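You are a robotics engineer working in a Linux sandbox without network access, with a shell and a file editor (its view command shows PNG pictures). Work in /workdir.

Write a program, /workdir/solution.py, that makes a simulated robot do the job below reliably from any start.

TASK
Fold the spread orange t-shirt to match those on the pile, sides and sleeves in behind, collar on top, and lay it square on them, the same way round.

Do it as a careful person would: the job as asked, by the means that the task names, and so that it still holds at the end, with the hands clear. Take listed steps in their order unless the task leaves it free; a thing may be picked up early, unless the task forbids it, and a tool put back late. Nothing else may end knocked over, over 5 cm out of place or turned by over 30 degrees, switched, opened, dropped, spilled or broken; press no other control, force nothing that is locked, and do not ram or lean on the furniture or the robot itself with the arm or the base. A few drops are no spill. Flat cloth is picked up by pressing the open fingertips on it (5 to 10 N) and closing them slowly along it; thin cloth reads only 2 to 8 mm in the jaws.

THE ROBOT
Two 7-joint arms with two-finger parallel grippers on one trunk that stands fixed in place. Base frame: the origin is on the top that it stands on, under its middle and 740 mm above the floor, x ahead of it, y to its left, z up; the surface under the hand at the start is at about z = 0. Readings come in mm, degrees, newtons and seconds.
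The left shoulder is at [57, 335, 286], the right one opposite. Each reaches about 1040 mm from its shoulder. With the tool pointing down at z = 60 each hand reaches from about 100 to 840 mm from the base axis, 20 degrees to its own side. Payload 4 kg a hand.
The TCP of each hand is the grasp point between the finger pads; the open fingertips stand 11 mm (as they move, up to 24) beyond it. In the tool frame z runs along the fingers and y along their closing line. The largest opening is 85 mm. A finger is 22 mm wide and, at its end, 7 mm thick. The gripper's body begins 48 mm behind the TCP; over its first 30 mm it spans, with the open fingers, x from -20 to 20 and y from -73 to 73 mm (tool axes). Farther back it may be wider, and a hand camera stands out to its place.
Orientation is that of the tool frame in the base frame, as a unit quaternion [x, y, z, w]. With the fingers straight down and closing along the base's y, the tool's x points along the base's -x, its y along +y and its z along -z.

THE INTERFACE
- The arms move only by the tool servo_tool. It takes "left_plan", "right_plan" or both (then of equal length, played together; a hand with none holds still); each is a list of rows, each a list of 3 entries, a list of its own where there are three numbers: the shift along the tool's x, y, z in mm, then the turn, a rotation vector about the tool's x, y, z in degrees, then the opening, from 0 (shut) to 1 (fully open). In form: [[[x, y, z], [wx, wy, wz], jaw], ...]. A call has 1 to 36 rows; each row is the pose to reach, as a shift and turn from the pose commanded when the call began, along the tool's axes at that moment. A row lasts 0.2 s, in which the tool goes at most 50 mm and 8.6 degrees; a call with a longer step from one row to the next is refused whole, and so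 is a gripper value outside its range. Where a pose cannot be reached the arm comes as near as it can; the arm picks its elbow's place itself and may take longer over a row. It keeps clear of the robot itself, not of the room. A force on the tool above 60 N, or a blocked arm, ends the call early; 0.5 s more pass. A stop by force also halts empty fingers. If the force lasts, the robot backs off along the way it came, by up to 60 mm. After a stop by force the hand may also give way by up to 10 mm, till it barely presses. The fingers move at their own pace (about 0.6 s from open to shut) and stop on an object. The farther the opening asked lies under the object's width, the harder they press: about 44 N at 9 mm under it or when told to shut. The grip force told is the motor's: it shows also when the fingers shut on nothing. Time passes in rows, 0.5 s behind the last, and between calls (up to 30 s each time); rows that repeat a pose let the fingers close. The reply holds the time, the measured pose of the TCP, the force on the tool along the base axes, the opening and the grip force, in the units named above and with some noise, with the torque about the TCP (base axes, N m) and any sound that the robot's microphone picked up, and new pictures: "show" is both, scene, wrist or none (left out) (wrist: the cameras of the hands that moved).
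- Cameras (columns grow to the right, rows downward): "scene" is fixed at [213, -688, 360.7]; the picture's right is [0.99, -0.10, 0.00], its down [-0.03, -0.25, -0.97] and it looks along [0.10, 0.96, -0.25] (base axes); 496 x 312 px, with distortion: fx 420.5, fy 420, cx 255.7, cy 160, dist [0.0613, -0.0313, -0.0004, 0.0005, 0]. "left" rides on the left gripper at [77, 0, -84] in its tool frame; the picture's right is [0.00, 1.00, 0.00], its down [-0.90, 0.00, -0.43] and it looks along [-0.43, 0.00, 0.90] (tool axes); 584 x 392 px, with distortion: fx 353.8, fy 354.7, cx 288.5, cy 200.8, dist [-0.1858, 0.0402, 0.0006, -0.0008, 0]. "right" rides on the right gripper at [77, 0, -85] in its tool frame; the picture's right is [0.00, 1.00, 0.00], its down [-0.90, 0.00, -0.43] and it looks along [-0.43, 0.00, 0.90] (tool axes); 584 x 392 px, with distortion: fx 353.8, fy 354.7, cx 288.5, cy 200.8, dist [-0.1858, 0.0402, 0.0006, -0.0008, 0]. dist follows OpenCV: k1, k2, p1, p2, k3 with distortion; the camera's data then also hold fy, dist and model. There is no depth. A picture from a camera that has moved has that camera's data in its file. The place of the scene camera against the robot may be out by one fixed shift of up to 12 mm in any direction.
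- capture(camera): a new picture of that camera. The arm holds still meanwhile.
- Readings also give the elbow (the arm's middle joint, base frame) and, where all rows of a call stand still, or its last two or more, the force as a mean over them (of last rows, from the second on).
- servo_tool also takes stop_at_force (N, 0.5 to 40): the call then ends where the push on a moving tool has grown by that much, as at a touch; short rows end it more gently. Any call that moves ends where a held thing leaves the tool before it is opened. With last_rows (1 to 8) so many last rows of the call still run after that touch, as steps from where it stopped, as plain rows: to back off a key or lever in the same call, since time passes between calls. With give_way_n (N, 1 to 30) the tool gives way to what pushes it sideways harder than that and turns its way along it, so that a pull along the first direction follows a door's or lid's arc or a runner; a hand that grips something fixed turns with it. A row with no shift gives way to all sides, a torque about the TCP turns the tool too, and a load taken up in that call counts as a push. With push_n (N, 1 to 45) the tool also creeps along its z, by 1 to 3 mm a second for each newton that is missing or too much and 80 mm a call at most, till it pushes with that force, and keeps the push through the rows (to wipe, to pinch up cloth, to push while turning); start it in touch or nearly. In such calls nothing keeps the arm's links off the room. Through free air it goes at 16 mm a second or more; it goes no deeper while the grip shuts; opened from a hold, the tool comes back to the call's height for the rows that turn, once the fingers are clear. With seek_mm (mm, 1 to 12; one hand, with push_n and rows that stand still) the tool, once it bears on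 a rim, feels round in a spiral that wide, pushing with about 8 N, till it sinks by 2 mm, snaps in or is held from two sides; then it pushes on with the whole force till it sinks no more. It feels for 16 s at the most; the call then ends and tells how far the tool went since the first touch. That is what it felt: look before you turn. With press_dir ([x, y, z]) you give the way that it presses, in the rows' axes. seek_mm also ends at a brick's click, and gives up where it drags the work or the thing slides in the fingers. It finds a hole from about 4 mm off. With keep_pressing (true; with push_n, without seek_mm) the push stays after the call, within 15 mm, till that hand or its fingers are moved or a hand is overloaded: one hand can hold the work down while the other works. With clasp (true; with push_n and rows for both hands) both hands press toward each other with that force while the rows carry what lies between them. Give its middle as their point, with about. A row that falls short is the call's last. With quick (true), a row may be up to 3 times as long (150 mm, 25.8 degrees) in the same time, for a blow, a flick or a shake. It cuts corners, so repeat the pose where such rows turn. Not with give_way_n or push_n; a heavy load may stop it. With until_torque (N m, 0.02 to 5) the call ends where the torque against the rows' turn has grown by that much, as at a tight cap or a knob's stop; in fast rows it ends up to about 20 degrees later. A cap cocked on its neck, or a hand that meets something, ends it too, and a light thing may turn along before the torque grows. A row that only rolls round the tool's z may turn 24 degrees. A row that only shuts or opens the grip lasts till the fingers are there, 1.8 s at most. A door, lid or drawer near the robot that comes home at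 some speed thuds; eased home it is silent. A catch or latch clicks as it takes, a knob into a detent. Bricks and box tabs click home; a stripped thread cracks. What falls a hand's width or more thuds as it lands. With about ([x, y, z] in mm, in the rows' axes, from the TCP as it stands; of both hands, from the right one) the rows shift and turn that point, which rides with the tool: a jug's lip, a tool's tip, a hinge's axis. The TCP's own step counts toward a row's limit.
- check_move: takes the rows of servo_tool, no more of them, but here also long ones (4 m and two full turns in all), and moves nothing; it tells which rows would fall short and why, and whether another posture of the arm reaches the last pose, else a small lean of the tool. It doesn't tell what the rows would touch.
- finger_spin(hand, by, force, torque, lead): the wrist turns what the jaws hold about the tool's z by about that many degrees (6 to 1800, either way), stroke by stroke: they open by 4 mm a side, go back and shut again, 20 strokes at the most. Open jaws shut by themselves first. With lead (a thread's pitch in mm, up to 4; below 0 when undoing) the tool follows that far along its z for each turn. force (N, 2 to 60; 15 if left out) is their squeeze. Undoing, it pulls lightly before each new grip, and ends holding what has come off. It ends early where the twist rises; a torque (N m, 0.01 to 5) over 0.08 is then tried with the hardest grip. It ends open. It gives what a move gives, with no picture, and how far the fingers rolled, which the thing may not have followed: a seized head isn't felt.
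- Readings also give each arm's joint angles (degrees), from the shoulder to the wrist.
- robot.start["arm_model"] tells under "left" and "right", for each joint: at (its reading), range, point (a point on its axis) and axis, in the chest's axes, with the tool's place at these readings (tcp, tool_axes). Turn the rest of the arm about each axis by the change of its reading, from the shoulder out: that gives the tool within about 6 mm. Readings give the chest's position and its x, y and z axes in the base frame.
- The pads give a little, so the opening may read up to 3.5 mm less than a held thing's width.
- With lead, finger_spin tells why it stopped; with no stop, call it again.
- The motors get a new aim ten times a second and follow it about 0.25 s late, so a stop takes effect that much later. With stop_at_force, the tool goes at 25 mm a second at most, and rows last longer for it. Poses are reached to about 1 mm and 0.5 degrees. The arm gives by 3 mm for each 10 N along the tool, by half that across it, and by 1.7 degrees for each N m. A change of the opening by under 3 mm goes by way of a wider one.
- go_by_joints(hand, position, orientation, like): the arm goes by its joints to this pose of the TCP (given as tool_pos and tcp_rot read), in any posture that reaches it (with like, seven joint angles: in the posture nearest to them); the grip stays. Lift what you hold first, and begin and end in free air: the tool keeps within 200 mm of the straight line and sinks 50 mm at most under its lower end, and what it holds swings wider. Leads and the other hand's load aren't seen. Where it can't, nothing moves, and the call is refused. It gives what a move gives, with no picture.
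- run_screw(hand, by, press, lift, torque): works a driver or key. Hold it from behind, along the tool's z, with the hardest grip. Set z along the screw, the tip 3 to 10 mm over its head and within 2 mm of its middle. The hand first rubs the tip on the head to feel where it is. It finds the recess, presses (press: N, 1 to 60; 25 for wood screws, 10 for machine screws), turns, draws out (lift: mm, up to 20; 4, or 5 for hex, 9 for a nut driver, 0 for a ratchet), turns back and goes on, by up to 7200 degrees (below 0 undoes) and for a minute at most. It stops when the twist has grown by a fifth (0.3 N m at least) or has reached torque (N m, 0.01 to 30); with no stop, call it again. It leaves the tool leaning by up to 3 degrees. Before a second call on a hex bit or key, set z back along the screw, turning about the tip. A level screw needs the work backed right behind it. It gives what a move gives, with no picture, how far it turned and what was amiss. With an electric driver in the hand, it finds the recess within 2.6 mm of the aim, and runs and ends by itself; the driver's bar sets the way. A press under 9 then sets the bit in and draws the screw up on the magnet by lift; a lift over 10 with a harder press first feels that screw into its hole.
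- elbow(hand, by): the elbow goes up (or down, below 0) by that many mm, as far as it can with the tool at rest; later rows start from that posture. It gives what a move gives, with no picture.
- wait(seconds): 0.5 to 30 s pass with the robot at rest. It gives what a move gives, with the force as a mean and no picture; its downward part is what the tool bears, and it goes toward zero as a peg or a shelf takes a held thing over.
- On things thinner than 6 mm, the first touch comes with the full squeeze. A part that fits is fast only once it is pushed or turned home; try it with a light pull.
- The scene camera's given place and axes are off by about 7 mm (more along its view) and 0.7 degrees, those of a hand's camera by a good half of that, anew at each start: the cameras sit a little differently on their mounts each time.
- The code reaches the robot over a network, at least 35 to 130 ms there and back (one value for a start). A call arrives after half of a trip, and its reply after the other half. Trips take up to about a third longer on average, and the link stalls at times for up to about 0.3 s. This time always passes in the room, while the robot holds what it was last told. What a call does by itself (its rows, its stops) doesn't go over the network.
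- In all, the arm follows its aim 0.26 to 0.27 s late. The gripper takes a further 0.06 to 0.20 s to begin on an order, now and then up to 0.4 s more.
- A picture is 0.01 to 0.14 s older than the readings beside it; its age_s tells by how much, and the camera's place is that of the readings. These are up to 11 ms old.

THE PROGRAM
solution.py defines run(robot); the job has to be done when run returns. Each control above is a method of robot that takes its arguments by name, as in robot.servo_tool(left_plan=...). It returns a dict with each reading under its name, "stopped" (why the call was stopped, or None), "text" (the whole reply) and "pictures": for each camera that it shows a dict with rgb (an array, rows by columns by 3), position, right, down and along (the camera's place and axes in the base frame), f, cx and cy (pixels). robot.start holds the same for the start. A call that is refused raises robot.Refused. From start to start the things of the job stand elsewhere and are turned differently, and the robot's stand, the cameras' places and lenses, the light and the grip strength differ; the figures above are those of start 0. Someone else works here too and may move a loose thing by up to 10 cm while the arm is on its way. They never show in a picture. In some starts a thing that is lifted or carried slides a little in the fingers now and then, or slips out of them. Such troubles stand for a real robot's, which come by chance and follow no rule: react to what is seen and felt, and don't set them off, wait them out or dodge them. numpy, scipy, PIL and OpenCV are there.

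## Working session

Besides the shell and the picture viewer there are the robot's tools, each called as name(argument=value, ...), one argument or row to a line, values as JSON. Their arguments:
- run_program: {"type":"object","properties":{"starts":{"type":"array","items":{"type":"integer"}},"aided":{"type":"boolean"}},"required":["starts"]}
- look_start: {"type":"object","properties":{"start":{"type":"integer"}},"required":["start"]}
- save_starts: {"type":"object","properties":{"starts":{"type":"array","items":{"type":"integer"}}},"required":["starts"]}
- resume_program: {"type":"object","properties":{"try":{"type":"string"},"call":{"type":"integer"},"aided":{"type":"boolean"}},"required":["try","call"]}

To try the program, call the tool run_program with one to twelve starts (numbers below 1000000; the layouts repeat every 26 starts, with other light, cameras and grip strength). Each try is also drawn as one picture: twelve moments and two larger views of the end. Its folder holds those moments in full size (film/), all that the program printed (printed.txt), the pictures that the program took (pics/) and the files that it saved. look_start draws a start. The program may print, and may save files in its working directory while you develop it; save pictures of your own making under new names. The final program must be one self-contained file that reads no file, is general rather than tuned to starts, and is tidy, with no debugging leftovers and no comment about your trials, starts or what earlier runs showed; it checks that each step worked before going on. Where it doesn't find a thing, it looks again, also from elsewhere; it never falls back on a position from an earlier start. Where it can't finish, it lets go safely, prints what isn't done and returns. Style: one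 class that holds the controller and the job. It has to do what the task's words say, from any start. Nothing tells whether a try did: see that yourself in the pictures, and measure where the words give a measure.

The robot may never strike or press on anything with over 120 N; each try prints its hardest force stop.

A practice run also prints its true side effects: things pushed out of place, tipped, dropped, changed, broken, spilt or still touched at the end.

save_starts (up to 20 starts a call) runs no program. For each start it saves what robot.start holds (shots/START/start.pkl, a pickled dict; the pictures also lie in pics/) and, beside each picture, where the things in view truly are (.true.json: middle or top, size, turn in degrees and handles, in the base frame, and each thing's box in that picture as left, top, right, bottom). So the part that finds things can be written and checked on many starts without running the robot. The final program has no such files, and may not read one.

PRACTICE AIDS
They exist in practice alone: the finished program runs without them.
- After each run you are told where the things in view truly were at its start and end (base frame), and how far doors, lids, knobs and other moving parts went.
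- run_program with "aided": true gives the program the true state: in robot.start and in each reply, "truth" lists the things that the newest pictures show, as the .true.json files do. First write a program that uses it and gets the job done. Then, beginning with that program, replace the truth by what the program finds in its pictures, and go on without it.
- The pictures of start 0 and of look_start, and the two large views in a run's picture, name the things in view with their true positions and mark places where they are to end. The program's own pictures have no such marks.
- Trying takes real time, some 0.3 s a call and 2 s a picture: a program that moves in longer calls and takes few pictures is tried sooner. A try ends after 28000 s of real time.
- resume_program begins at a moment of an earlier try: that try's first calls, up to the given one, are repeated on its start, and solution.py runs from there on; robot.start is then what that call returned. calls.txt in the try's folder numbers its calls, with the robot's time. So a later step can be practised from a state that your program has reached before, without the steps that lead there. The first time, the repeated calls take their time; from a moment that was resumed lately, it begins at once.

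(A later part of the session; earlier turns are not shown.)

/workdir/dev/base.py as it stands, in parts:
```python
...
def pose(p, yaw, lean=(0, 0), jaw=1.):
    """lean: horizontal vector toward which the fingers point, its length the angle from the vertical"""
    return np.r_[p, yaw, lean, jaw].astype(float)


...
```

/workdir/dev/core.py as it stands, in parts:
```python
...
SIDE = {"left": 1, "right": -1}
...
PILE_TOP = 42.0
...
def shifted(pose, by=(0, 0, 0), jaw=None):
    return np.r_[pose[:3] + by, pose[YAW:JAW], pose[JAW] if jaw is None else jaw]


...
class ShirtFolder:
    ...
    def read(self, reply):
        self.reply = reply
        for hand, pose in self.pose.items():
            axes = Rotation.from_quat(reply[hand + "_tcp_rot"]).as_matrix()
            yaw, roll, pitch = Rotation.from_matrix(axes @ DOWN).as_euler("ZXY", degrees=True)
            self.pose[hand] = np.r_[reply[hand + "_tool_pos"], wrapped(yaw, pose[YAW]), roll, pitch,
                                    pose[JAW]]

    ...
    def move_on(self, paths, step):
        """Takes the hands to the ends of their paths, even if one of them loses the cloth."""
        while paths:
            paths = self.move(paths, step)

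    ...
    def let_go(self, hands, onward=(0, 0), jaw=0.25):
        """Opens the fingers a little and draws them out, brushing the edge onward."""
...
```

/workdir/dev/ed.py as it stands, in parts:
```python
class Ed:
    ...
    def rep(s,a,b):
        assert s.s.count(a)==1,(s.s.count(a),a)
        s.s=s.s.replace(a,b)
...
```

```bash
cd /workdir; sed -n 420,860p dev/core.py
```

```text
            picture = dict(self.robot.capture(camera=hand)["pictures"][hand])
            picture["position"] = picture["position"] - tool_axes(self.pose[hand]) @ self.mount_error[hand]
            column, row, seen = self.project(picture, points)
            seen[seen] = ~self.hidden(hand, picture["position"], points[seen])
            red, yellow = cv2.split(cv2.remap(self.tints(picture["rgb"]), column, row, cv2.INTER_LINEAR))
            orange = seen & (red > 0.29) & (yellow > 0.5 * red) & (yellow < 2.2 * red)
            filled = ndimage.binary_fill_holes(ndimage.binary_closing(orange))
            filled = ndimage.binary_opening(filled, iterations=2)
            bare = seen & ~filled
            rims[hand] = GRID[ndimage.binary_dilation(filled) & ndimage.binary_dilation(bare)]
            cloth += filled.astype(np.float32) - bare
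        return SimpleNamespace(cloth=np.sign(cloth), rims=rims, printed=filled & ~orange,
                               tint=cv2.GaussianBlur(np.where(seen, red, 0.5), (0, 0), 1.5))

    @staticmethod
    def cut_out(image, centre, yaw, half):
        """The part of a map about centre, turned so that its rows follow each other along yaw."""
        axes = plane_axes(yaw)
        cells = np.ceil(np.asarray(half) / CELL).astype(int)
        corner = (centre - GRID[0, 0]) / CELL - cells @ axes
        warp = np.c_[axes.T[::-1, ::-1], corner[::-1]]
        return cv2.warpAffine(image, warp, (2 * cells[1] + 1, 2 * cells[0] + 1),
                              flags=cv2.INTER_LINEAR | cv2.WARP_INVERSE_MAP)

    def matches(self, image, pattern, centre, reach, yaws, method):
        """For each yaw, how well and where within reach of centre the pattern fits a map best."""
        half = CELL * (np.array(pattern.shape) // 2) + reach
        for yaw in yaws:
            scores = cv2.matchTemplate(self.cut_out(image, centre, yaw, half), pattern, method)
            best = np.array(np.unravel_index(np.argmax(scores), scores.shape))
            offset = CELL * (best - np.array(scores.shape) // 2)
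            yield float(scores.max()), centre + offset @ plane_axes(yaw), yaw

    def find_outline(self, view, expected, reach, turn):
        """The lie of a shirt that is folded as expected, within reach and turn of there, or None."""
        along = min(expected[END], HEM_CORNER[0]) / 2
        size = CELL * np.ceil(np.array([along + 30, min(expected[LEFT:END].max(), 254) + 30]) / CELL)
        cells = np.moveaxis(np.mgrid[-size[0]:size[0] + 1:CELL, -size[1]:size[1] + 1:CELL], 0, -1)
        out = self.beyond(np.r_[-along, 0, 0, expected[LEFT:]], cells)
        pattern = ((out < 0) / np.sum(out < 0) - (np.abs(out - 12) < 12) / np.sum(np.abs(out - 12) < 12)) / 2
        found = self.matches(view.cloth, pattern.astype(np.float32), middle_of(expected), reach,
                             expected[TURN] + np.arange(-turn, turn, 5), cv2.TM_CCORR)
        score, centre, yaw = max(found, key=lambda m: m[0] + 0.02 * heading(m[2] - expected[TURN])[0])
        if score < 0.55:
            return None
        return self.fit(np.concatenate(list(view.rims.values())), lie_at(centre, along, yaw, expected[LEFT:]))

    def fit(self, rim, guess):
        """Moves a lie and its folds until its outline runs along the cloth's borders.

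        Once both sides are folded in, the lie's middle line is the one halfway between those folds.
        """
        def misfit(lie, points):
            return np.r_[self.beyond(lie, points), 0.3 * (lie - guess), even * (lie[LEFT] - lie[RIGHT])]

        even = 300.0 * (guess[LEFT:END].max() < HEM_CORNER[1])
        lie = guess.copy()
        if even:
            lie[LEFT:END] = lie[LEFT:END].mean()
        for scale in (8.0, 4.0, 2.5):
            close = rim[np.abs(self.beyond(lie, rim)) < 3 * scale]
            lie = least_squares(misfit, lie, args=(close,), loss="soft_l1", f_scale=scale / 2, ftol=1e-4).x
        return lie

    def find_print(self, view, near):
        """The lie of the shirt whose print is that of the pile and shows close by, or None."""
        search = (view.tint, self.pile_print, point_on(near, PRINT_AT), 130.0)
        yaws = near[TURN] + np.arange(-180, 180, 4)
        yaw = max(self.matches(*search, yaws, cv2.TM_CCOEFF_NORMED), key=lambda m: m[0])[2]
        yaws = yaw + np.arange(-3, 3.1, 0.5)
        score, centre, yaw = max(self.matches(*search, yaws, cv2.TM_CCOEFF_NORMED), key=lambda m: m[0])
        return lie_at(centre, PRINT_AT, wrapped(yaw), near[LEFT:]) if score > 0.55 else None

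    def strays(self, view, lie, margin):
        """The points of a shirt that stick out of the outline of this lie by more than margin."""
        out = self.beyond(lie, GRID)
        labels, _ = ndimage.label(view.cloth > 0)
        own = np.isin(labels, labels[(out < -20) & (labels > 0)])
        return GRID[ndimage.binary_opening(own & (out > margin))]

    def unmoved(self, view):
        """Whether a close view agrees with where the shirt is taken to lie."""
        out = self.beyond(self.shirt, GRID)
        bare = np.sum((view.cloth < 0) & (out < -12))
        return (bare + len(self.strays(view, self.shirt, 12.0))) * CELL ** 2 < 1500

    def look_at(self, spot, height):
        """Views a spot from above with the hand on the pile's side; the other one keeps away."""
        side = self.pile_side
        for yaw, pitch in ((180, 18), (180, 8), (60, 25), (180, -5)):
            pose = np.array([0, 0, 0, yaw * side, 0, pitch, 1.0])
            pose[:3] = np.r_[spot, height] - tool_axes(pose) @ (CAMERA + 430 * SIGHT)
            if np.linalg.norm(self.set_out(HAND[side], pose) - pose) < 22:
                break
        self.travel({HAND[side]: pose, HAND[-side]: self.resting(HAND[-side])})
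        return self.view([HAND[side]], height)

    def overview(self, middle, yaw, pitch=0):
        """Views the table with both hands, held on either side of middle."""
        self.travel({hand: np.r_[np.add(middle, (0, 170 * side)), 360, yaw * side, 0, pitch, 1.0]
                     for hand, side in SIDE.items()})
        return self.view(SIDE, 3.0)

    def find_shirt(self, expected, reach=130.0, turn=45):
        """Finds the shirt on the table, from other places too if need be; gives the view of it."""
        for aside in ((0, 0), (-50, 90), (-50, -90), (70, 0)):
            if expected[END] < HEM_CORNER[0]:
                view = self.look_at(middle_of(expected) + aside, PACKET_TOP - 6)
            else:
                view = self.overview(np.add((480, 0), aside), 180)
            lie = self.find_outline(view, expected, reach, turn)
            if lie is not None:
                self.shirt = np.r_[lie[:2], wrapped(lie[TURN]), lie[LEFT:]]
                self.seen_twice = False
                return view
            reach += 40
        raise RuntimeError("the shirt cannot be found in the shape that it should have")

    def find_shirt_again(self):
        """Looks whether the shirt has moved since it was last seen."""
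        before = self.shirt
        self.find_shirt(before)
        self.seen_twice = alike(self.shirt, before, 6, 2)

    def survey(self):
        """Finds the spread shirt and gives a rough place of the pile, or None.

        A camera that sits a little off shifts what it sees, and shifts it the other way once the
        hand has turned round: two opposite views give that error.
        """
        outward = self.overview((320, 0), 0, 20)
        inward = self.find_shirt(lie_at((330, 0), HEM_CORNER[0] / 2, 0.0, SPREAD), 220.0, 180)
        errors = []
        for hand in SIDE:
            there, back = (middle_of(self.fit(view.rims[hand], self.shirt)) for view in (outward, inward))
            error = (back - there) / 2 * (np.linalg.norm(back - there) < 30)
            self.mount_error[hand] = tool_axes(self.pose[hand]).T @ np.r_[error, 0]
            errors.append(error)
        self.shirt[:2] -= np.mean(errors, axis=0)
        return self.other_cloth(inward)

    def other_cloth(self, view):
        """The middle of the largest orange patch beside the shirt, or None."""
        labels, _ = ndimage.label((view.cloth > 0) & (self.beyond(self.shirt, GRID) > 15))
        sizes = np.bincount(labels.ravel())[1:] * CELL ** 2
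        if sizes.size and sizes.max() > 3000:
            return GRID[labels == np.argmax(sizes) + 1].mean(axis=0)
        return None

    def find_pile(self, hint):
        """Finds the pile by its outline; the print gives the top shirt's place and direction."""
        spots = [(x, y * side) for side in (self.pile_side, -self.pile_side)
                 for x, y in ((330, 400), (260, 600))]
        for spot in spots if hint is None else [hint] + spots:
            for _ in range(3):
                self.pile_side = 1 if spot[1] > 0 else -1
                view = self.look_at(spot, PILE_TOP)
                centre = self.other_cloth(view)
                if centre is None:
                    break
                if np.linalg.norm(centre - spot) < 50:
                    if self.read_pile(view, centre):
                        return
                    centre = centre + (30, 0)
                spot = centre
        raise RuntimeError("the pile cannot be found")

    def read_pile(self, view, centre):
        lie = self.find_outline(view, lie_at(centre, ON_PILE[2] / 2, 0.0, ON_PILE), 40.0, 90)
        if lie is None:
            return False
        ink = GRID[view.printed & (self.beyond(lie, GRID) < -12)]
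        if len(ink) * CELL ** 2 < 1000:
            return False
        axes = plane_axes(lie[TURN])
        spot = np.percentile(ink @ axes.T, [2, 98], axis=0).mean(axis=0) @ axes
        yaw = lie[TURN] + (0 if (spot - middle_of(lie)) @ axes[0] > 0 else 180)
        self.pile = lie_at(spot, PRINT_AT, wrapped(yaw), ON_PILE)
        self.pile_print = self.cut_out(view.tint, spot, yaw, PRINT_HALF)
        return True

    # ---------------------------------------------------------------- folding

    def fold_line(self, fold):
        """The outward normal of a fold, and how far along that normal it is to run."""
        normal = heading(self.shirt[TURN] + {LEFT: 90, RIGHT: -90, END: 0}[fold])
        return normal, self.shirt[:2] @ normal + FOLDED[fold - LEFT]

    def side_plan(self, fold):
        """The hand on that side takes the side seam at the hem, the other one the cuff."""
        side = 1 if fold == LEFT else -1
        normal, line = self.fold_line(fold)
        cuff = (CUFF_CORNER - SLEEVE_TIP) / np.linalg.norm(CUFF_CORNER - SLEEVE_TIP)
        holds = ((HAND[side], HEM_CORNER - (16, 0), np.array([0, 1.0]), 2.0, 0.0, 20.0),
                 (HAND[-side], SLEEVE_TIP + 40 * cuff, np.array([-cuff[1], cuff[0]]), 13.0, 20.0, 18.0))
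        grips, paths = {}, {}
        for hand, edge, outward, slack, pitch, lean in holds:
            outward = outward * [1, side] @ plane_axes(self.shirt[TURN])
            yaw = wrapped(bearing(outward) + 90, 180 * SIDE[hand], 180)
            grips[hand] = self.edge_grip(hand, point_on(self.shirt, *edge * [1, side]), outward, yaw, 36.0,
                                         pitch * heading(yaw))
            paths[hand] = self.fold_path(hand, grips[hand], normal, line, slack, 18.0,
                                         lean * normal - pitch * heading(self.shirt[TURN]))
        return grips, paths, np.zeros(2)

    def hem_plan(self, fold):
        """Both hands take the hem and first draw the shirt out to where the arms have room."""
        normal, line = self.fold_line(fold)
        drag = np.clip(380 - point_on(self.shirt, FOLDED[2] / 2)[0], 40, 230)
        grips, paths = {}, {}
        for hand, side in SIDE.items():
            inward = heading(self.shirt[TURN] - 90 * side)
            edge = point_on(self.shirt, HEM_CORNER[0], side * (GRIP_SPAN - 2))
            grips[hand] = self.edge_grip(hand, edge, normal, self.shirt[TURN] + 90 * side, 38.0, 22 * inward,
                                         thick=8.0)
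            paths[hand] = self.fold_path(hand, grips[hand], normal, line, -10.0, 24.0,
                                         22 * inward + 10 * normal, drag, roll_weight=0.25)
        return grips, paths, drag * normal

    def fold(self, fold):
        """Makes one of the three folds with both hands, and tucks in what is left sticking out."""
        for _ in range(4):
            grips, paths, drag = (self.hem_plan if fold == END else self.side_plan)(fold)
            if self.take(grips, 3.0):
                break
            self.find_shirt_again()
        else:
            raise RuntimeError("the cloth cannot be pinched")
        self.move_on(paths, 35.0)
        self.let_go(SIDE, -20 * self.fold_line(fold)[0])
        self.shirt[:2] += drag
        for tucks in range(4):
            folds = np.where(np.arange(LEFT, END + 1) == fold, FOLDED, self.shirt[LEFT:])
            view = self.find_shirt(np.r_[self.shirt[:LEFT], folds])
            stray = self.strays(view, np.r_[self.shirt[:LEFT], folds], 22.0)
            if len(stray) * CELL ** 2 < 500:
                return
            if tucks == 3 or not self.tuck(stray, folds):
                break
        if len(stray) * CELL ** 2 > 4000:
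            raise RuntimeError("the cloth does not stay folded")

    def tuck(self, stray, folds):
        """Takes the point that sticks out farthest over a fold and lays it where it belongs."""
        lines = [self.fold_line(fold) for fold in (LEFT, RIGHT, END)
                 if folds[fold - LEFT] < SPREAD[fold - LEFT] - 60]
        normal, line = max(lines, key=lambda fold: np.max(stray @ fold[0]) - fold[1])
        over = stray @ normal - line
        if over.max() < 35:
            return False
        farthest = stray[np.argmax(over)]
        edge = stray[np.linalg.norm(stray - farthest, axis=1) < 20].mean(axis=0)
        edge += ((farthest - edge) @ normal) * normal
        side = 1 if edge[1] > 0 else -1
        hand = HAND[side]
        self.travel({HAND[-side]: self.resting(HAND[-side])})
        grip = self.edge_grip(hand, edge, normal, wrapped(bearing(normal) + 90, 140 * side, 180), 32.0)
        self.travel({hand: shifted(grip.pose, (0, 0, 110))})
        if self.pinch(hand, grip):
            self.move_on({hand: self.fold_path(hand, grip, normal, line, 4.0, 24.0, 20 * normal)}, 30.0)
        self.let_go([hand], -20 * normal)
        return True

    # ---------------------------------------------------------------- turning and stacking

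    def free_spot(self):
        """A place ahead of the robot where the packet can turn without touching the pile."""
        for aside in range(20, -121, -10):
            spot = np.array([460.0, aside * self.pile_side])
            way = np.linspace(spot - (90, 0), spot, 4)
            if self.beyond(self.pile, way).min() > 180:
                break
        return spot

    def slide(self, goal, by):
        """Presses the packet's middle with open fingers and slides it to goal, turning it by so much."""
        side = self.pile_side
        hand = HAND[side]
        centre = middle_of(self.shirt)
        yaw = 140 * side - by / 2
        above = self.reaching(hand, np.r_[centre, PACKET_TOP + 2], yaw, jaw=1.0, roll_weight=50.0)
        self.straighten()
        self.travel({hand: shifted(above, (0, 0, 110))})
        self.move({hand: [above]})
        if self.press(hand, 5.0):
            height = self.pose[hand][Z] - FINGERTIP
            count = int(max(abs(by) / 7.5, np.linalg.norm(goal - centre) / 20)) + 2
            path = [self.reaching(hand, np.r_[centre + t * (goal - centre), height], yaw + t * by, jaw=1.0,
                                  roll_weight=50.0) for t in np.linspace(0, 1, count)[1:]]
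            self.play({hand: path + path[-1:]}, **self.pushing(hand, 5.0))
        self.move({hand: [shifted(self.pose[hand], (0, 0, 30))]})
        return lie_at(goal, self.shirt[END] / 2, self.shirt[TURN] + by, self.shirt[LEFT:])

    def turn_round(self):
        """Brings the face-down packet's folded end toward the robot: turning it over swaps its ends."""
        for _ in range(4):
            goal = self.free_spot()
            by = wrapped(self.pile[TURN] / 8 - 4 * self.pile_side + 180 - self.shirt[TURN], 60 * self.pile_side)
            if abs(by) < 16 and np.linalg.norm(middle_of(self.shirt) - goal) < 40:
                return
            self.find_shirt(self.slide(goal, by))
        raise RuntimeError("the folded shirt cannot be turned round")

    def carrying(self, hand, yaw, roll):
        """The yaw and lean of a hand on the packet's end. The far arm leans over from its side."""
        side = self.pile_side
        if SIDE[hand] == side:
            return yaw + 270 * side, roll * heading(yaw)
        return yaw - 90 * side, roll * heading(yaw) + 40 * heading(yaw + 90 * side)

    def carry_paths(self, stations):
        """Paths for both hands through stations of (middle of the held end, height, yaw, roll)."""
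        return {hand: [self.reaching(hand, np.r_[middle + side * GRIP_SPAN * heading(yaw + 90), height],
                                     *self.carrying(hand, yaw, roll), roll_weight=0.5)
                       for middle, height, yaw, roll in stations] for hand, side in SIDE.items()}

    def lift(self, floor):
        """Pinches the folded end at its corners and lifts it toward the collar until the packet hangs.

        Gives the stations of the way up and the length that hangs, or None if it was not taken.
        """
        outward = heading(self.shirt[TURN])
        yaw = wrapped(self.shirt[TURN], 0, 180)
        end = point_on(self.shirt, self.shirt[END])
        grips = {}
        for side in (self.pile_side, -self.pile_side):
            hand_yaw, lean = self.carrying(HAND[side], yaw, 0.0)
            grips[HAND[side]] = self.edge_grip(HAND[side], end + side * GRIP_SPAN * heading(yaw + 90), outward,
                                               hand_yaw, 42.0, lean - 7 * outward, floor, thick=14.0)
        if not self.take(grips, floor + PACKET_TOP - 6):
            return None
        held = np.mean([grip.held for grip in grips.values()], axis=0)
        length = (held - self.shirt[:2]) @ outward
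        way = [(held - 0.85 * length * t * outward, floor + 8 + (length + 20) * arch(1 - t, 1.4), yaw, 0.0)
               for t in np.linspace(0, 1, 9)]
        return way, length

    def put_back(self, way):
        """Lays the packet down again along the stations that it has come by."""
        self.move_on(self.carry_paths(way[::-1]), 30.0)
        self.let_go(SIDE, jaw=0.35)

    def carry_through(self, stations, way):
        """Carries the packet through the stations, noting in way those that it has passed."""
        paths = self.carry_paths(stations)
        slipped = self.move(paths, 28.0)
        way += stations[:np.argmin(self.gaps({hand: np.array(paths[hand]) for hand in paths})) + 1]
        return not slipped

    def lay_on_pile(self, rise, length):
        """Hangs the packet over the pile's collar, lowers it and draws it out along the pile."""
        top = PILE_TOP + length + 25
        way = []
        if not self.carry_through(rise[1:] + [(rise[-1][0], max(top, rise[-1][1]), rise[-1][2], 0.0)], way):
            return self.put_back(rise[:1] + way)
        for along in (25.0, 0.0, 50.0):
            over = [(point_on(self.pile, at), top, self.pile[TURN], 0.0) for at in (100.0, along)]
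            if not self.carry_through(over, way):
                return self.put_back(rise[:1] + way)
            pile = self.find_print(self.view([HAND[self.pile_side]], PILE_TOP), self.pile)
            if pile is not None:
                break
        else:
            return self.put_back(rise[:1] + way)
        if not alike(pile, self.pile, 14, 5):
            self.pile = pile
        pile = self.pile
        collar = (ON_PILE[2] - self.shirt[END]) / 2 - 2
        down = [(point_on(pile, collar - 12), top, pile[TURN], -10.0)]
        down += [(point_on(pile, collar - 12 + (length + 12) * t), PILE_TOP + 14 + (length - 14) * arch(t, 1.3),
                  pile[TURN], -10 - 15 * t) for t in np.linspace(0, 1, 11)]
        self.move_on(self.carry_paths(down), 25.0)
        self.let_go(SIDE, jaw=0.35)
        self.shirt = pile.copy()
        return True

    def carry_over(self, floor):
        """Takes the packet from a surface at this height and lays it on the pile; tells if it did."""
        taken = self.lift(floor)
        return bool(taken and self.lay_on_pile(*taken))

    def lies_square(self):
        """Looks at the shirt on the pile, and tells whether it is in line with it."""
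        for aside in ((0, 0), (60, 0), (0, -60)):
            view = self.look_at(middle_of(self.pile) + aside, PILE_TOP + 20)
            top = self.find_print(view, self.shirt)
            if top is not None:
                self.shirt = top
                hanging = len(self.strays(view, self.pile, 35.0)) * CELL ** 2
                return alike(top, self.pile, 26, 11) and hanging < 1000
        raise RuntimeError("the shirt is folded, but its front does not show on the pile")

    def stack(self, hint):
        for _ in range(4):
            self.find_pile(hint)
            self.turn_round()
            if self.carry_over(0.0):
                break
            hint = middle_of(self.pile)
            self.find_shirt_again()
        else:
            raise RuntimeError("the folded shirt cannot be carried to the pile")
        for tries_left in (2, 1, 0):
            if self.lies_square():
                return
            if tries_left:
                self.seen_twice = True
                self.carry_over(PILE_TOP)
        raise RuntimeError("the shirt is folded, but it does not lie square on the pile")

    # ---------------------------------------------------------------- the job

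    def work(self):
        self.straighten()
        hint = self.survey()
        if hint is not None and hint[1] < 0:
            self.pile_side = -1
        for fold in (LEFT, RIGHT)[::self.pile_side] + (END,):
            self.fold(fold)
        self.stack(hint)

    def withdraw(self):
        """Sets down whatever is still held and takes the hands clear."""
        if self.holding:
            self.move_on({hand: [shifted(self.pose[hand], (0, 0, min(0, PILE_TOP + 50 - self.pose[hand][Z])))]
                          for hand in self.holding}, 25.0)
        if self.holding or min(pose[Z] for pose in self.pose.values()) < 200:
            self.let_go(SIDE)

    def run(self):
        for step in (self.work, self.withdraw):
            try:
                step()
            except (RuntimeError, self.robot.Refused) as problem:
                print("Not done:", problem)


def run(robot):
    ShirtFolder(robot).run()
```

```bash
cd /workdir; cat dev/wrap.py; cat dev/ed.py; cat dev/faults.py; cat dev/mkfault.py; cat tmp/fin.py; cat tmp/grid.py
```

```text
# ---- development harness (not part of the final program)
import pickle, time
_LOG = open("log.txt", "a")
def say(*a):
    _LOG.write(" ".join(np.array2string(x, precision=1, suppress_small=True, max_line_width=200, separator=",").replace(" ", "") if isinstance(x, np.ndarray) else str(x) for x in a) + "\n"); _LOG.flush()


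class Dev(ShirtFolder):
    n = 0
    t0 = time.time()

    def state(self, hands):
        r = self.reply
        for h in hands:
            say("      ", h[0], self.pose[h][:6], "Fz", r[h + "_ft_force"][2], "w", r[h + "_gripper_width"], "gf", r[h + "_finger_force"], np.round(r[h + "_joint angles"]).astype(int))

    def play(self, paths, *a, **k):
        rows = super().play(paths, *a, **k)
        gap = self.gaps(rows)[-1]
        odd = [l for l in self.reply["text"].split("\n") if "reach" in l or "sound" in l or "heard" in l]
        say(f"   play t={self.reply['t']} rows={len(next(iter(rows.values())))} gap={gap:.0f}", "push" if k else "", "STOP " + self.reply["stopped"] if self.reply["stopped"] else "", "ODD " + str(odd) if odd else "")
        self.state(paths)
        return rows

    def straighten(self):
        t = self.reply["t"]; before = [np.round(self.reply[h + "_joint angles"]).astype(int) for h in SIDE]
        super().straighten()
        if self.reply["t"] != t:
            say("STRAIGHTEN", round(self.reply["t"] - t, 1), *before, "->", *[np.round(self.reply[h + "_joint angles"]).astype(int) for h in SIDE])

    def view(self, hands, height):
        capture, pics = self.robot.capture, {}
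        class Tap:
            def capture(_, camera):
                r = capture(camera=camera); pics[camera] = r["pictures"][camera]
                return r
        robot, self.robot = self.robot, Tap()
        try:
            v = super().view(hands, height)
        finally:
            self.robot = robot
        self.n += 1
        pickle.dump(dict(pics=pics, pose=dict(self.pose), reply={k: x for k, x in self.reply.items() if k != "pictures"}, height=height, shirt=self.shirt, pile=self.pile, mount=dict(self.mount_error)), open(f"v{self.n:02d}.pkl", "wb"))
        say(f"VIEW {self.n} t={self.reply['t']} real={time.time() - self.t0:.0f}", list(hands), height)
        return v

    def strays(self, view, lie, margin):
        r = super().strays(view, lie, margin); say("STRAY", margin, len(r) * 4)
        return r


def _trace(name, show=lambda r: r):
    def method(self, *a, **k):
        r = getattr(ShirtFolder, name)(self, *a, **k)
        say(name.upper(), "->", show(r))
        return r
    setattr(Dev, name, method)

for _n in ("find_outline", "find_print", "unmoved", "pinch", "tuck", "lies_square", "survey", "read_pile", "put_back", "fold", "slide", "lay_on_pile"):
    _trace(_n)


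def run(robot):
    d = Dev(robot)
    try:
        d.run()
    finally:
        say("END t", d.reply["t"], "real", round(time.time() - d.t0), "shirt", d.shirt, "pile", d.pile, None if d.pile is None else middle_of(d.pile), "mount", *d.mount_error.values())
class Ed:
    def __init__(s,f='/workdir/dev/core.py'): s.f=f; s.s=open(f).read()
    def __enter__(s): return s.rep
    def rep(s,a,b):
        assert s.s.count(a)==1,(s.s.count(a),a)
        s.s=s.s.replace(a,b)
    def __exit__(s,t,*a):
        if t is None: open(s.f,'w').write(s.s)


# ---- fault injection (development only)
import inspect
class Faulty(Dev):
    plan = {}
    count = {}
    current = None

    def tick(self, name):
        self.count[name] = self.count.get(name, 0) + 1
        return self.plan.get(f"{name}{self.count[name]}")

    def move(self, paths, step=45.0, jaw_step=1.0):
        names = [f.function for f in inspect.stack()[1:3]]
        name = {("move_on", "fold"): "fold", ("carry_through", "lay_on_pile"): "carry", ("move_on", "lay_on_pile"): "down"}.get(tuple(names))
        fault = name and len(self.holding) == 2 and self.tick(name)
        if not fault:
            return super().move(paths, step, jaw_step)
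        hands, part = fault
        rows = self.rows_through({h: list(p) for h, p in paths.items()}, step, jaw_step)
        k = int(part * len(rows["left"]))
        self.play({h: r[:k] for h, r in rows.items()}, step)
        self.play({h: [shifted(self.pose[h], jaw=0.3)] * 4 + [shifted(self.pose[h], (0, 0, 25), jaw=0.3), shifted(self.pose[h], (0, 0, 25), jaw=0.0)] for h in hands})
        self.holding = self.gripping()
        say("FAULT slip", name, hands, "holding", self.holding)
        return {h: r[k:] for h, r in rows.items()}

    def side_plan(self, fold):
        fault = self.tick("plan")
        if fault:
            self.shirt = self.shirt + np.r_[fault, 0, 0, 0]; say("FAULT shirt")
        return super().side_plan(fold)

    def find_pile(self, hint):
        super().find_pile(hint)
        fault = self.tick("pile")
        if fault:
            self.pile = self.pile + np.r_[fault, 0, 0, 0]; say("FAULT pile")

    def pinch(self, hand, grip):
        fault = self.tick("pinch")
        if fault:
            grip = SimpleNamespace(**vars(grip)); grip.pose = shifted(grip.pose, np.r_[fault * grip.outward, 0]); say("FAULT pinch")
        return super().pinch(hand, grip)

    def lay_on_pile(self, rise, length):
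        fault = self.tick("lay")
        if not fault:
            return super().lay_on_pile(rise, length)
        true = self.pile
        self.pile = lie_at(middle_of(true) + np.array(fault[:2]) @ plane_axes(true[TURN]), 106, true[TURN] + fault[2], ON_PILE)
        self.find_print = lambda view, near: near
        say("FAULT lay")
        r = super().lay_on_pile(rise, length)
        del self.find_print
        self.pile = true
        return r


def run(robot):
    key = min(PLANS, key=lambda k: np.linalg.norm(np.subtract(k, robot.start["pictures"]["scene"]["position"])))
    d = Faulty(robot); d.plan = PLANS[key]; say("PLAN", d.plan)
    try:
        d.run()
    finally:
        say("END t", d.reply["t"], "real", round(time.time() - d.t0), "shirt", d.shirt, "pile", d.pile, None if d.pile is None else middle_of(d.pile), "mount", *d.mount_error.values())
import json,sys,glob
plans=eval(sys.argv[1]); out={}
for n,p in plans.items():
    f=glob.glob(f'/workdir/runs/*_start{n}/pics/000_scene.json')
    j=json.load(open(f[0])); out[tuple(j['position'])]=p
open('/workdir/solution.py','w').write(''.join(open('/workdir/dev/'+f).read() for f in('core.py','wrap.py','faults.py'))+'\nPLANS = '+repr(out)+'\n')
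print(len(out),list(out))
import sys; sys.path.insert(0,'/workdir/dev')
from off import *
ims=[]
for r in sys.argv[1:]:
    fs=sorted(glob.glob(r+'/v*.pkl')); d=load(fs[-1])
    if d['height']!=62: continue
    p=d['pile']; im=flat(fixed(d,'left'),middle_of(p),p[2],62,half=(140,120),res=0.96).copy()
    im=np.clip(im*(150/np.percentile(im,80)),0,255).astype('u1')
    cv2.rectangle(im,(int((120-94.5)/.96),int((140-118)/.96)),(int((120+94.5)/.96),int((140+111)/.96)),(0,255,255),1)
    cv2.putText(im,r.split('start')[1],(3,14),0,.5,(0,255,0)); ims.append(im)
sheet('tmp/o.png',ims,5)
import sys, pickle, numpy as np
from PIL import Image, ImageDraw
# usage: grid.py out cols scale files...
out=sys.argv[1]; cols=int(sys.argv[2]); sc=float(sys.argv[3]); fs=sys.argv[4:]
ims=[]
for f in fs:
    im=Image.fromarray(pickle.load(open(f,'rb'))['rgb']) if f.endswith('pkl') else Image.open(f).convert('RGB')
    im=im.resize((int(im.width*sc),int(im.height*sc)),Image.LANCZOS)
    ImageDraw.Draw(im).text((3,3),f.split('/')[-1],fill=(0,255,0)); ims.append(im)
w=max(i.width for i in ims); h=max(i.height for i in ims)
G=Image.new('RGB',(w*cols,h*((len(ims)+cols-1)//cols)))
for k,i in enumerate(ims): G.paste(i,(w*(k%cols),h*(k//cols)))
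G.save(out)
```

```bash
cd /workdir; cat > tmp/ed20.py <<'EOF'
import sys; sys.path.insert(0,'/workdir/dev')
from ed import Ed
with Ed() as rep:
    rep('''    def withdraw(self):
        """Sets down whatever is still held and takes the hands clear."""
        if self.holding:
            self.move_on({hand: [shifted(self.pose[hand], (0, 0, min(0, PILE_TOP + 50 - self.pose[hand][Z])))]
                          for hand in self.holding}, 25.0)
        if self.holding or min(pose[Z] for pose in self.pose.values()) < 200:
            self.let_go(SIDE)

    def run(self):
        for step in (self.work, self.withdraw):
''','''    def set_down(self):
        """Lowers whatever is still held."""
        if self.holding:
            self.move_on({hand: [shifted(self.pose[hand], (0, 0, min(0, PILE_TOP + 50 - self.pose[hand][Z])))]
                          for hand in self.holding}, 25.0)

    def withdraw(self):
        """Takes the hands clear that are not clear yet."""
        hands = [hand for hand, pose in self.pose.items() if hand in self.holding or pose[Z] < 200]
        if hands:
            self.let_go(hands)

    def run(self):
        for step in (self.work, self.set_down, self.withdraw):
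''')
EOF
python3 tmp/ed20.py; python3 tmp/fin.py runs/013_*; ls runs | tail -50; cat dev/off.py
```

```text
010_start261
010_start27
010_start287
010_start53
010_start79
011_start235
012_start312
012_start313
012_start315
012_start316
012_start317
012_start318
012_start319
012_start320
012_start321
012_start322
012_start323
012_start324
013_start338
013_start339
013_start340
013_start341
013_start342
013_start343
013_start345
013_start346
013_start347
013_start348
013_start349
013_start350
014_start338
014_start339
014_start340
014_start341
014_start342
014_start343
014_start345
014_start346
014_start347
014_start348
014_start349
014_start350
015_start110
015_start136
015_start162
015_start188
015_start214
015_start32
015_start58
015_start84
"""offline helpers: run the program's perception on saved pictures"""
import sys, pickle, glob, time, os, json
sys.path.insert(0,'/workdir/dev')
import numpy as np, cv2
G={}; exec(open('/workdir/dev/core.py').read(),G); globals().update({k:v for k,v in G.items() if not k.startswith('__')})
load=lambda f: pickle.load(open(f,'rb'))
class Still:
    class Refused(Exception): pass
    def __init__(s): s.start=load('/workdir/shots/1/start.pkl'); s.pics={}
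    def capture(s,camera): return {'pictures':s.pics}
F=ShirtFolder(Still())
def pose_of(pic):
    y=np.array(pic['right']); d=np.array(pic['down']); a=np.array(pic['along'])
    x=-0.902*d-0.431*a; z=-0.431*d+0.902*a
    R=np.c_[x,y,z]; e=Rotation.from_matrix(R@DOWN).as_euler('ZXY',degrees=True)
    return np.r_[np.array(pic['position'])-R@CAMERA,e,1.]
def view_of(pics,z,width=85):
    F.robot.pics=pics; F.reply=dict(F.reply)
    for h in SIDE:
        F.pose[h]=pose_of(pics[h]) if h in pics else F.resting(h); F.reply[h+'_gripper_width']=width
    return F.view(list(pics),z)
def draw(view,lies=(),box=(80,720,-350,680),label=''):
    im=np.zeros(view.cloth.shape+(3,),np.uint8); im[view.cloth>0]=(230,130,50); im[view.cloth<0]=(110,110,110); im[view.printed]=(255,220,200)
    for lie,c in zip(lies,((0,255,255),(0,255,0),(255,0,255))):
        if lie is not None: im[np.abs(F.beyond(lie,GRID))<1.2]=c
    im=im[box[0]//2:box[1]//2,(box[2]+760)//2:(box[3]+760)//2].copy()
    cv2.putText(im,label,(3,12),0,0.42,(0,255,0)); return im
def sheet(f,ims,cols):
    ims=list(ims)
    while len(ims)%cols: ims.append(np.zeros_like(ims[0]))
    cv2.imwrite(f,np.vstack([np.hstack(ims[i:i+cols]) for i in range(0,len(ims),cols)])[...,::-1])
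np.set_printoptions(precision=1,suppress=True,linewidth=170)
def replay(f,height=None):
    d=load(f); F.robot.pics=d['pics']; F.pose=d['pose']; F.reply=d['reply']; F.mount_error=d['mount']; F.shirt=d['shirt']; F.pile=d['pile']
    return F.view(list(d['pics']),d['height'] if height is None else height),d
def flat(pic,centre,yaw,z,half=(150,130),res=0.8):
    u,v=np.meshgrid(np.arange(-half[0],half[0],res),np.arange(-half[1],half[1],res),indexing='ij')
    P=np.array(centre)+np.dstack([u,v])@plane_axes(yaw); c,r,ok=F.project(pic,np.dstack([P,np.full_like(u,z)]))
    im=cv2.remap(pic['rgb'],c,r,cv2.INTER_CUBIC); im[~ok]=0; return im
def fixed(d,h):
    p=dict(d['pics'][h]); p['position']=p['position']-tool_axes(d['pose'][h])@d['mount'][h]; return p
```

View /workdir/tmp/o.png

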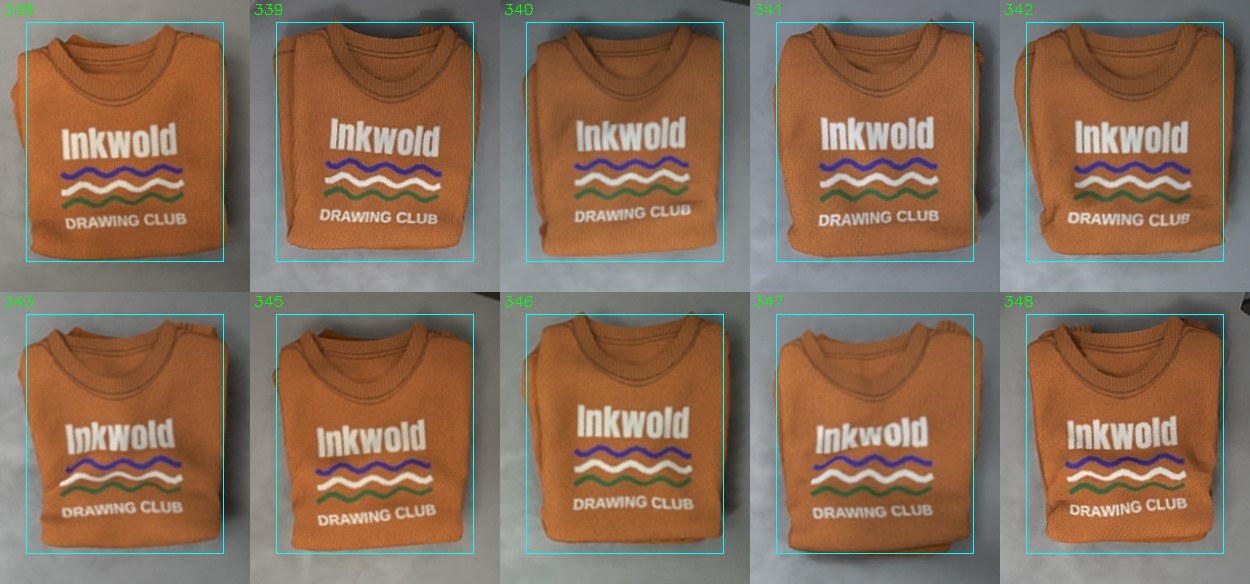

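```bash
cd /workdir; cat dev/core.py dev/wrap.py > solution.py; python3 -c "import ast;ast.parse(open('solution.py').read())"; cp dev/core.py dev/core_016.py
```

```text
(no output)
```

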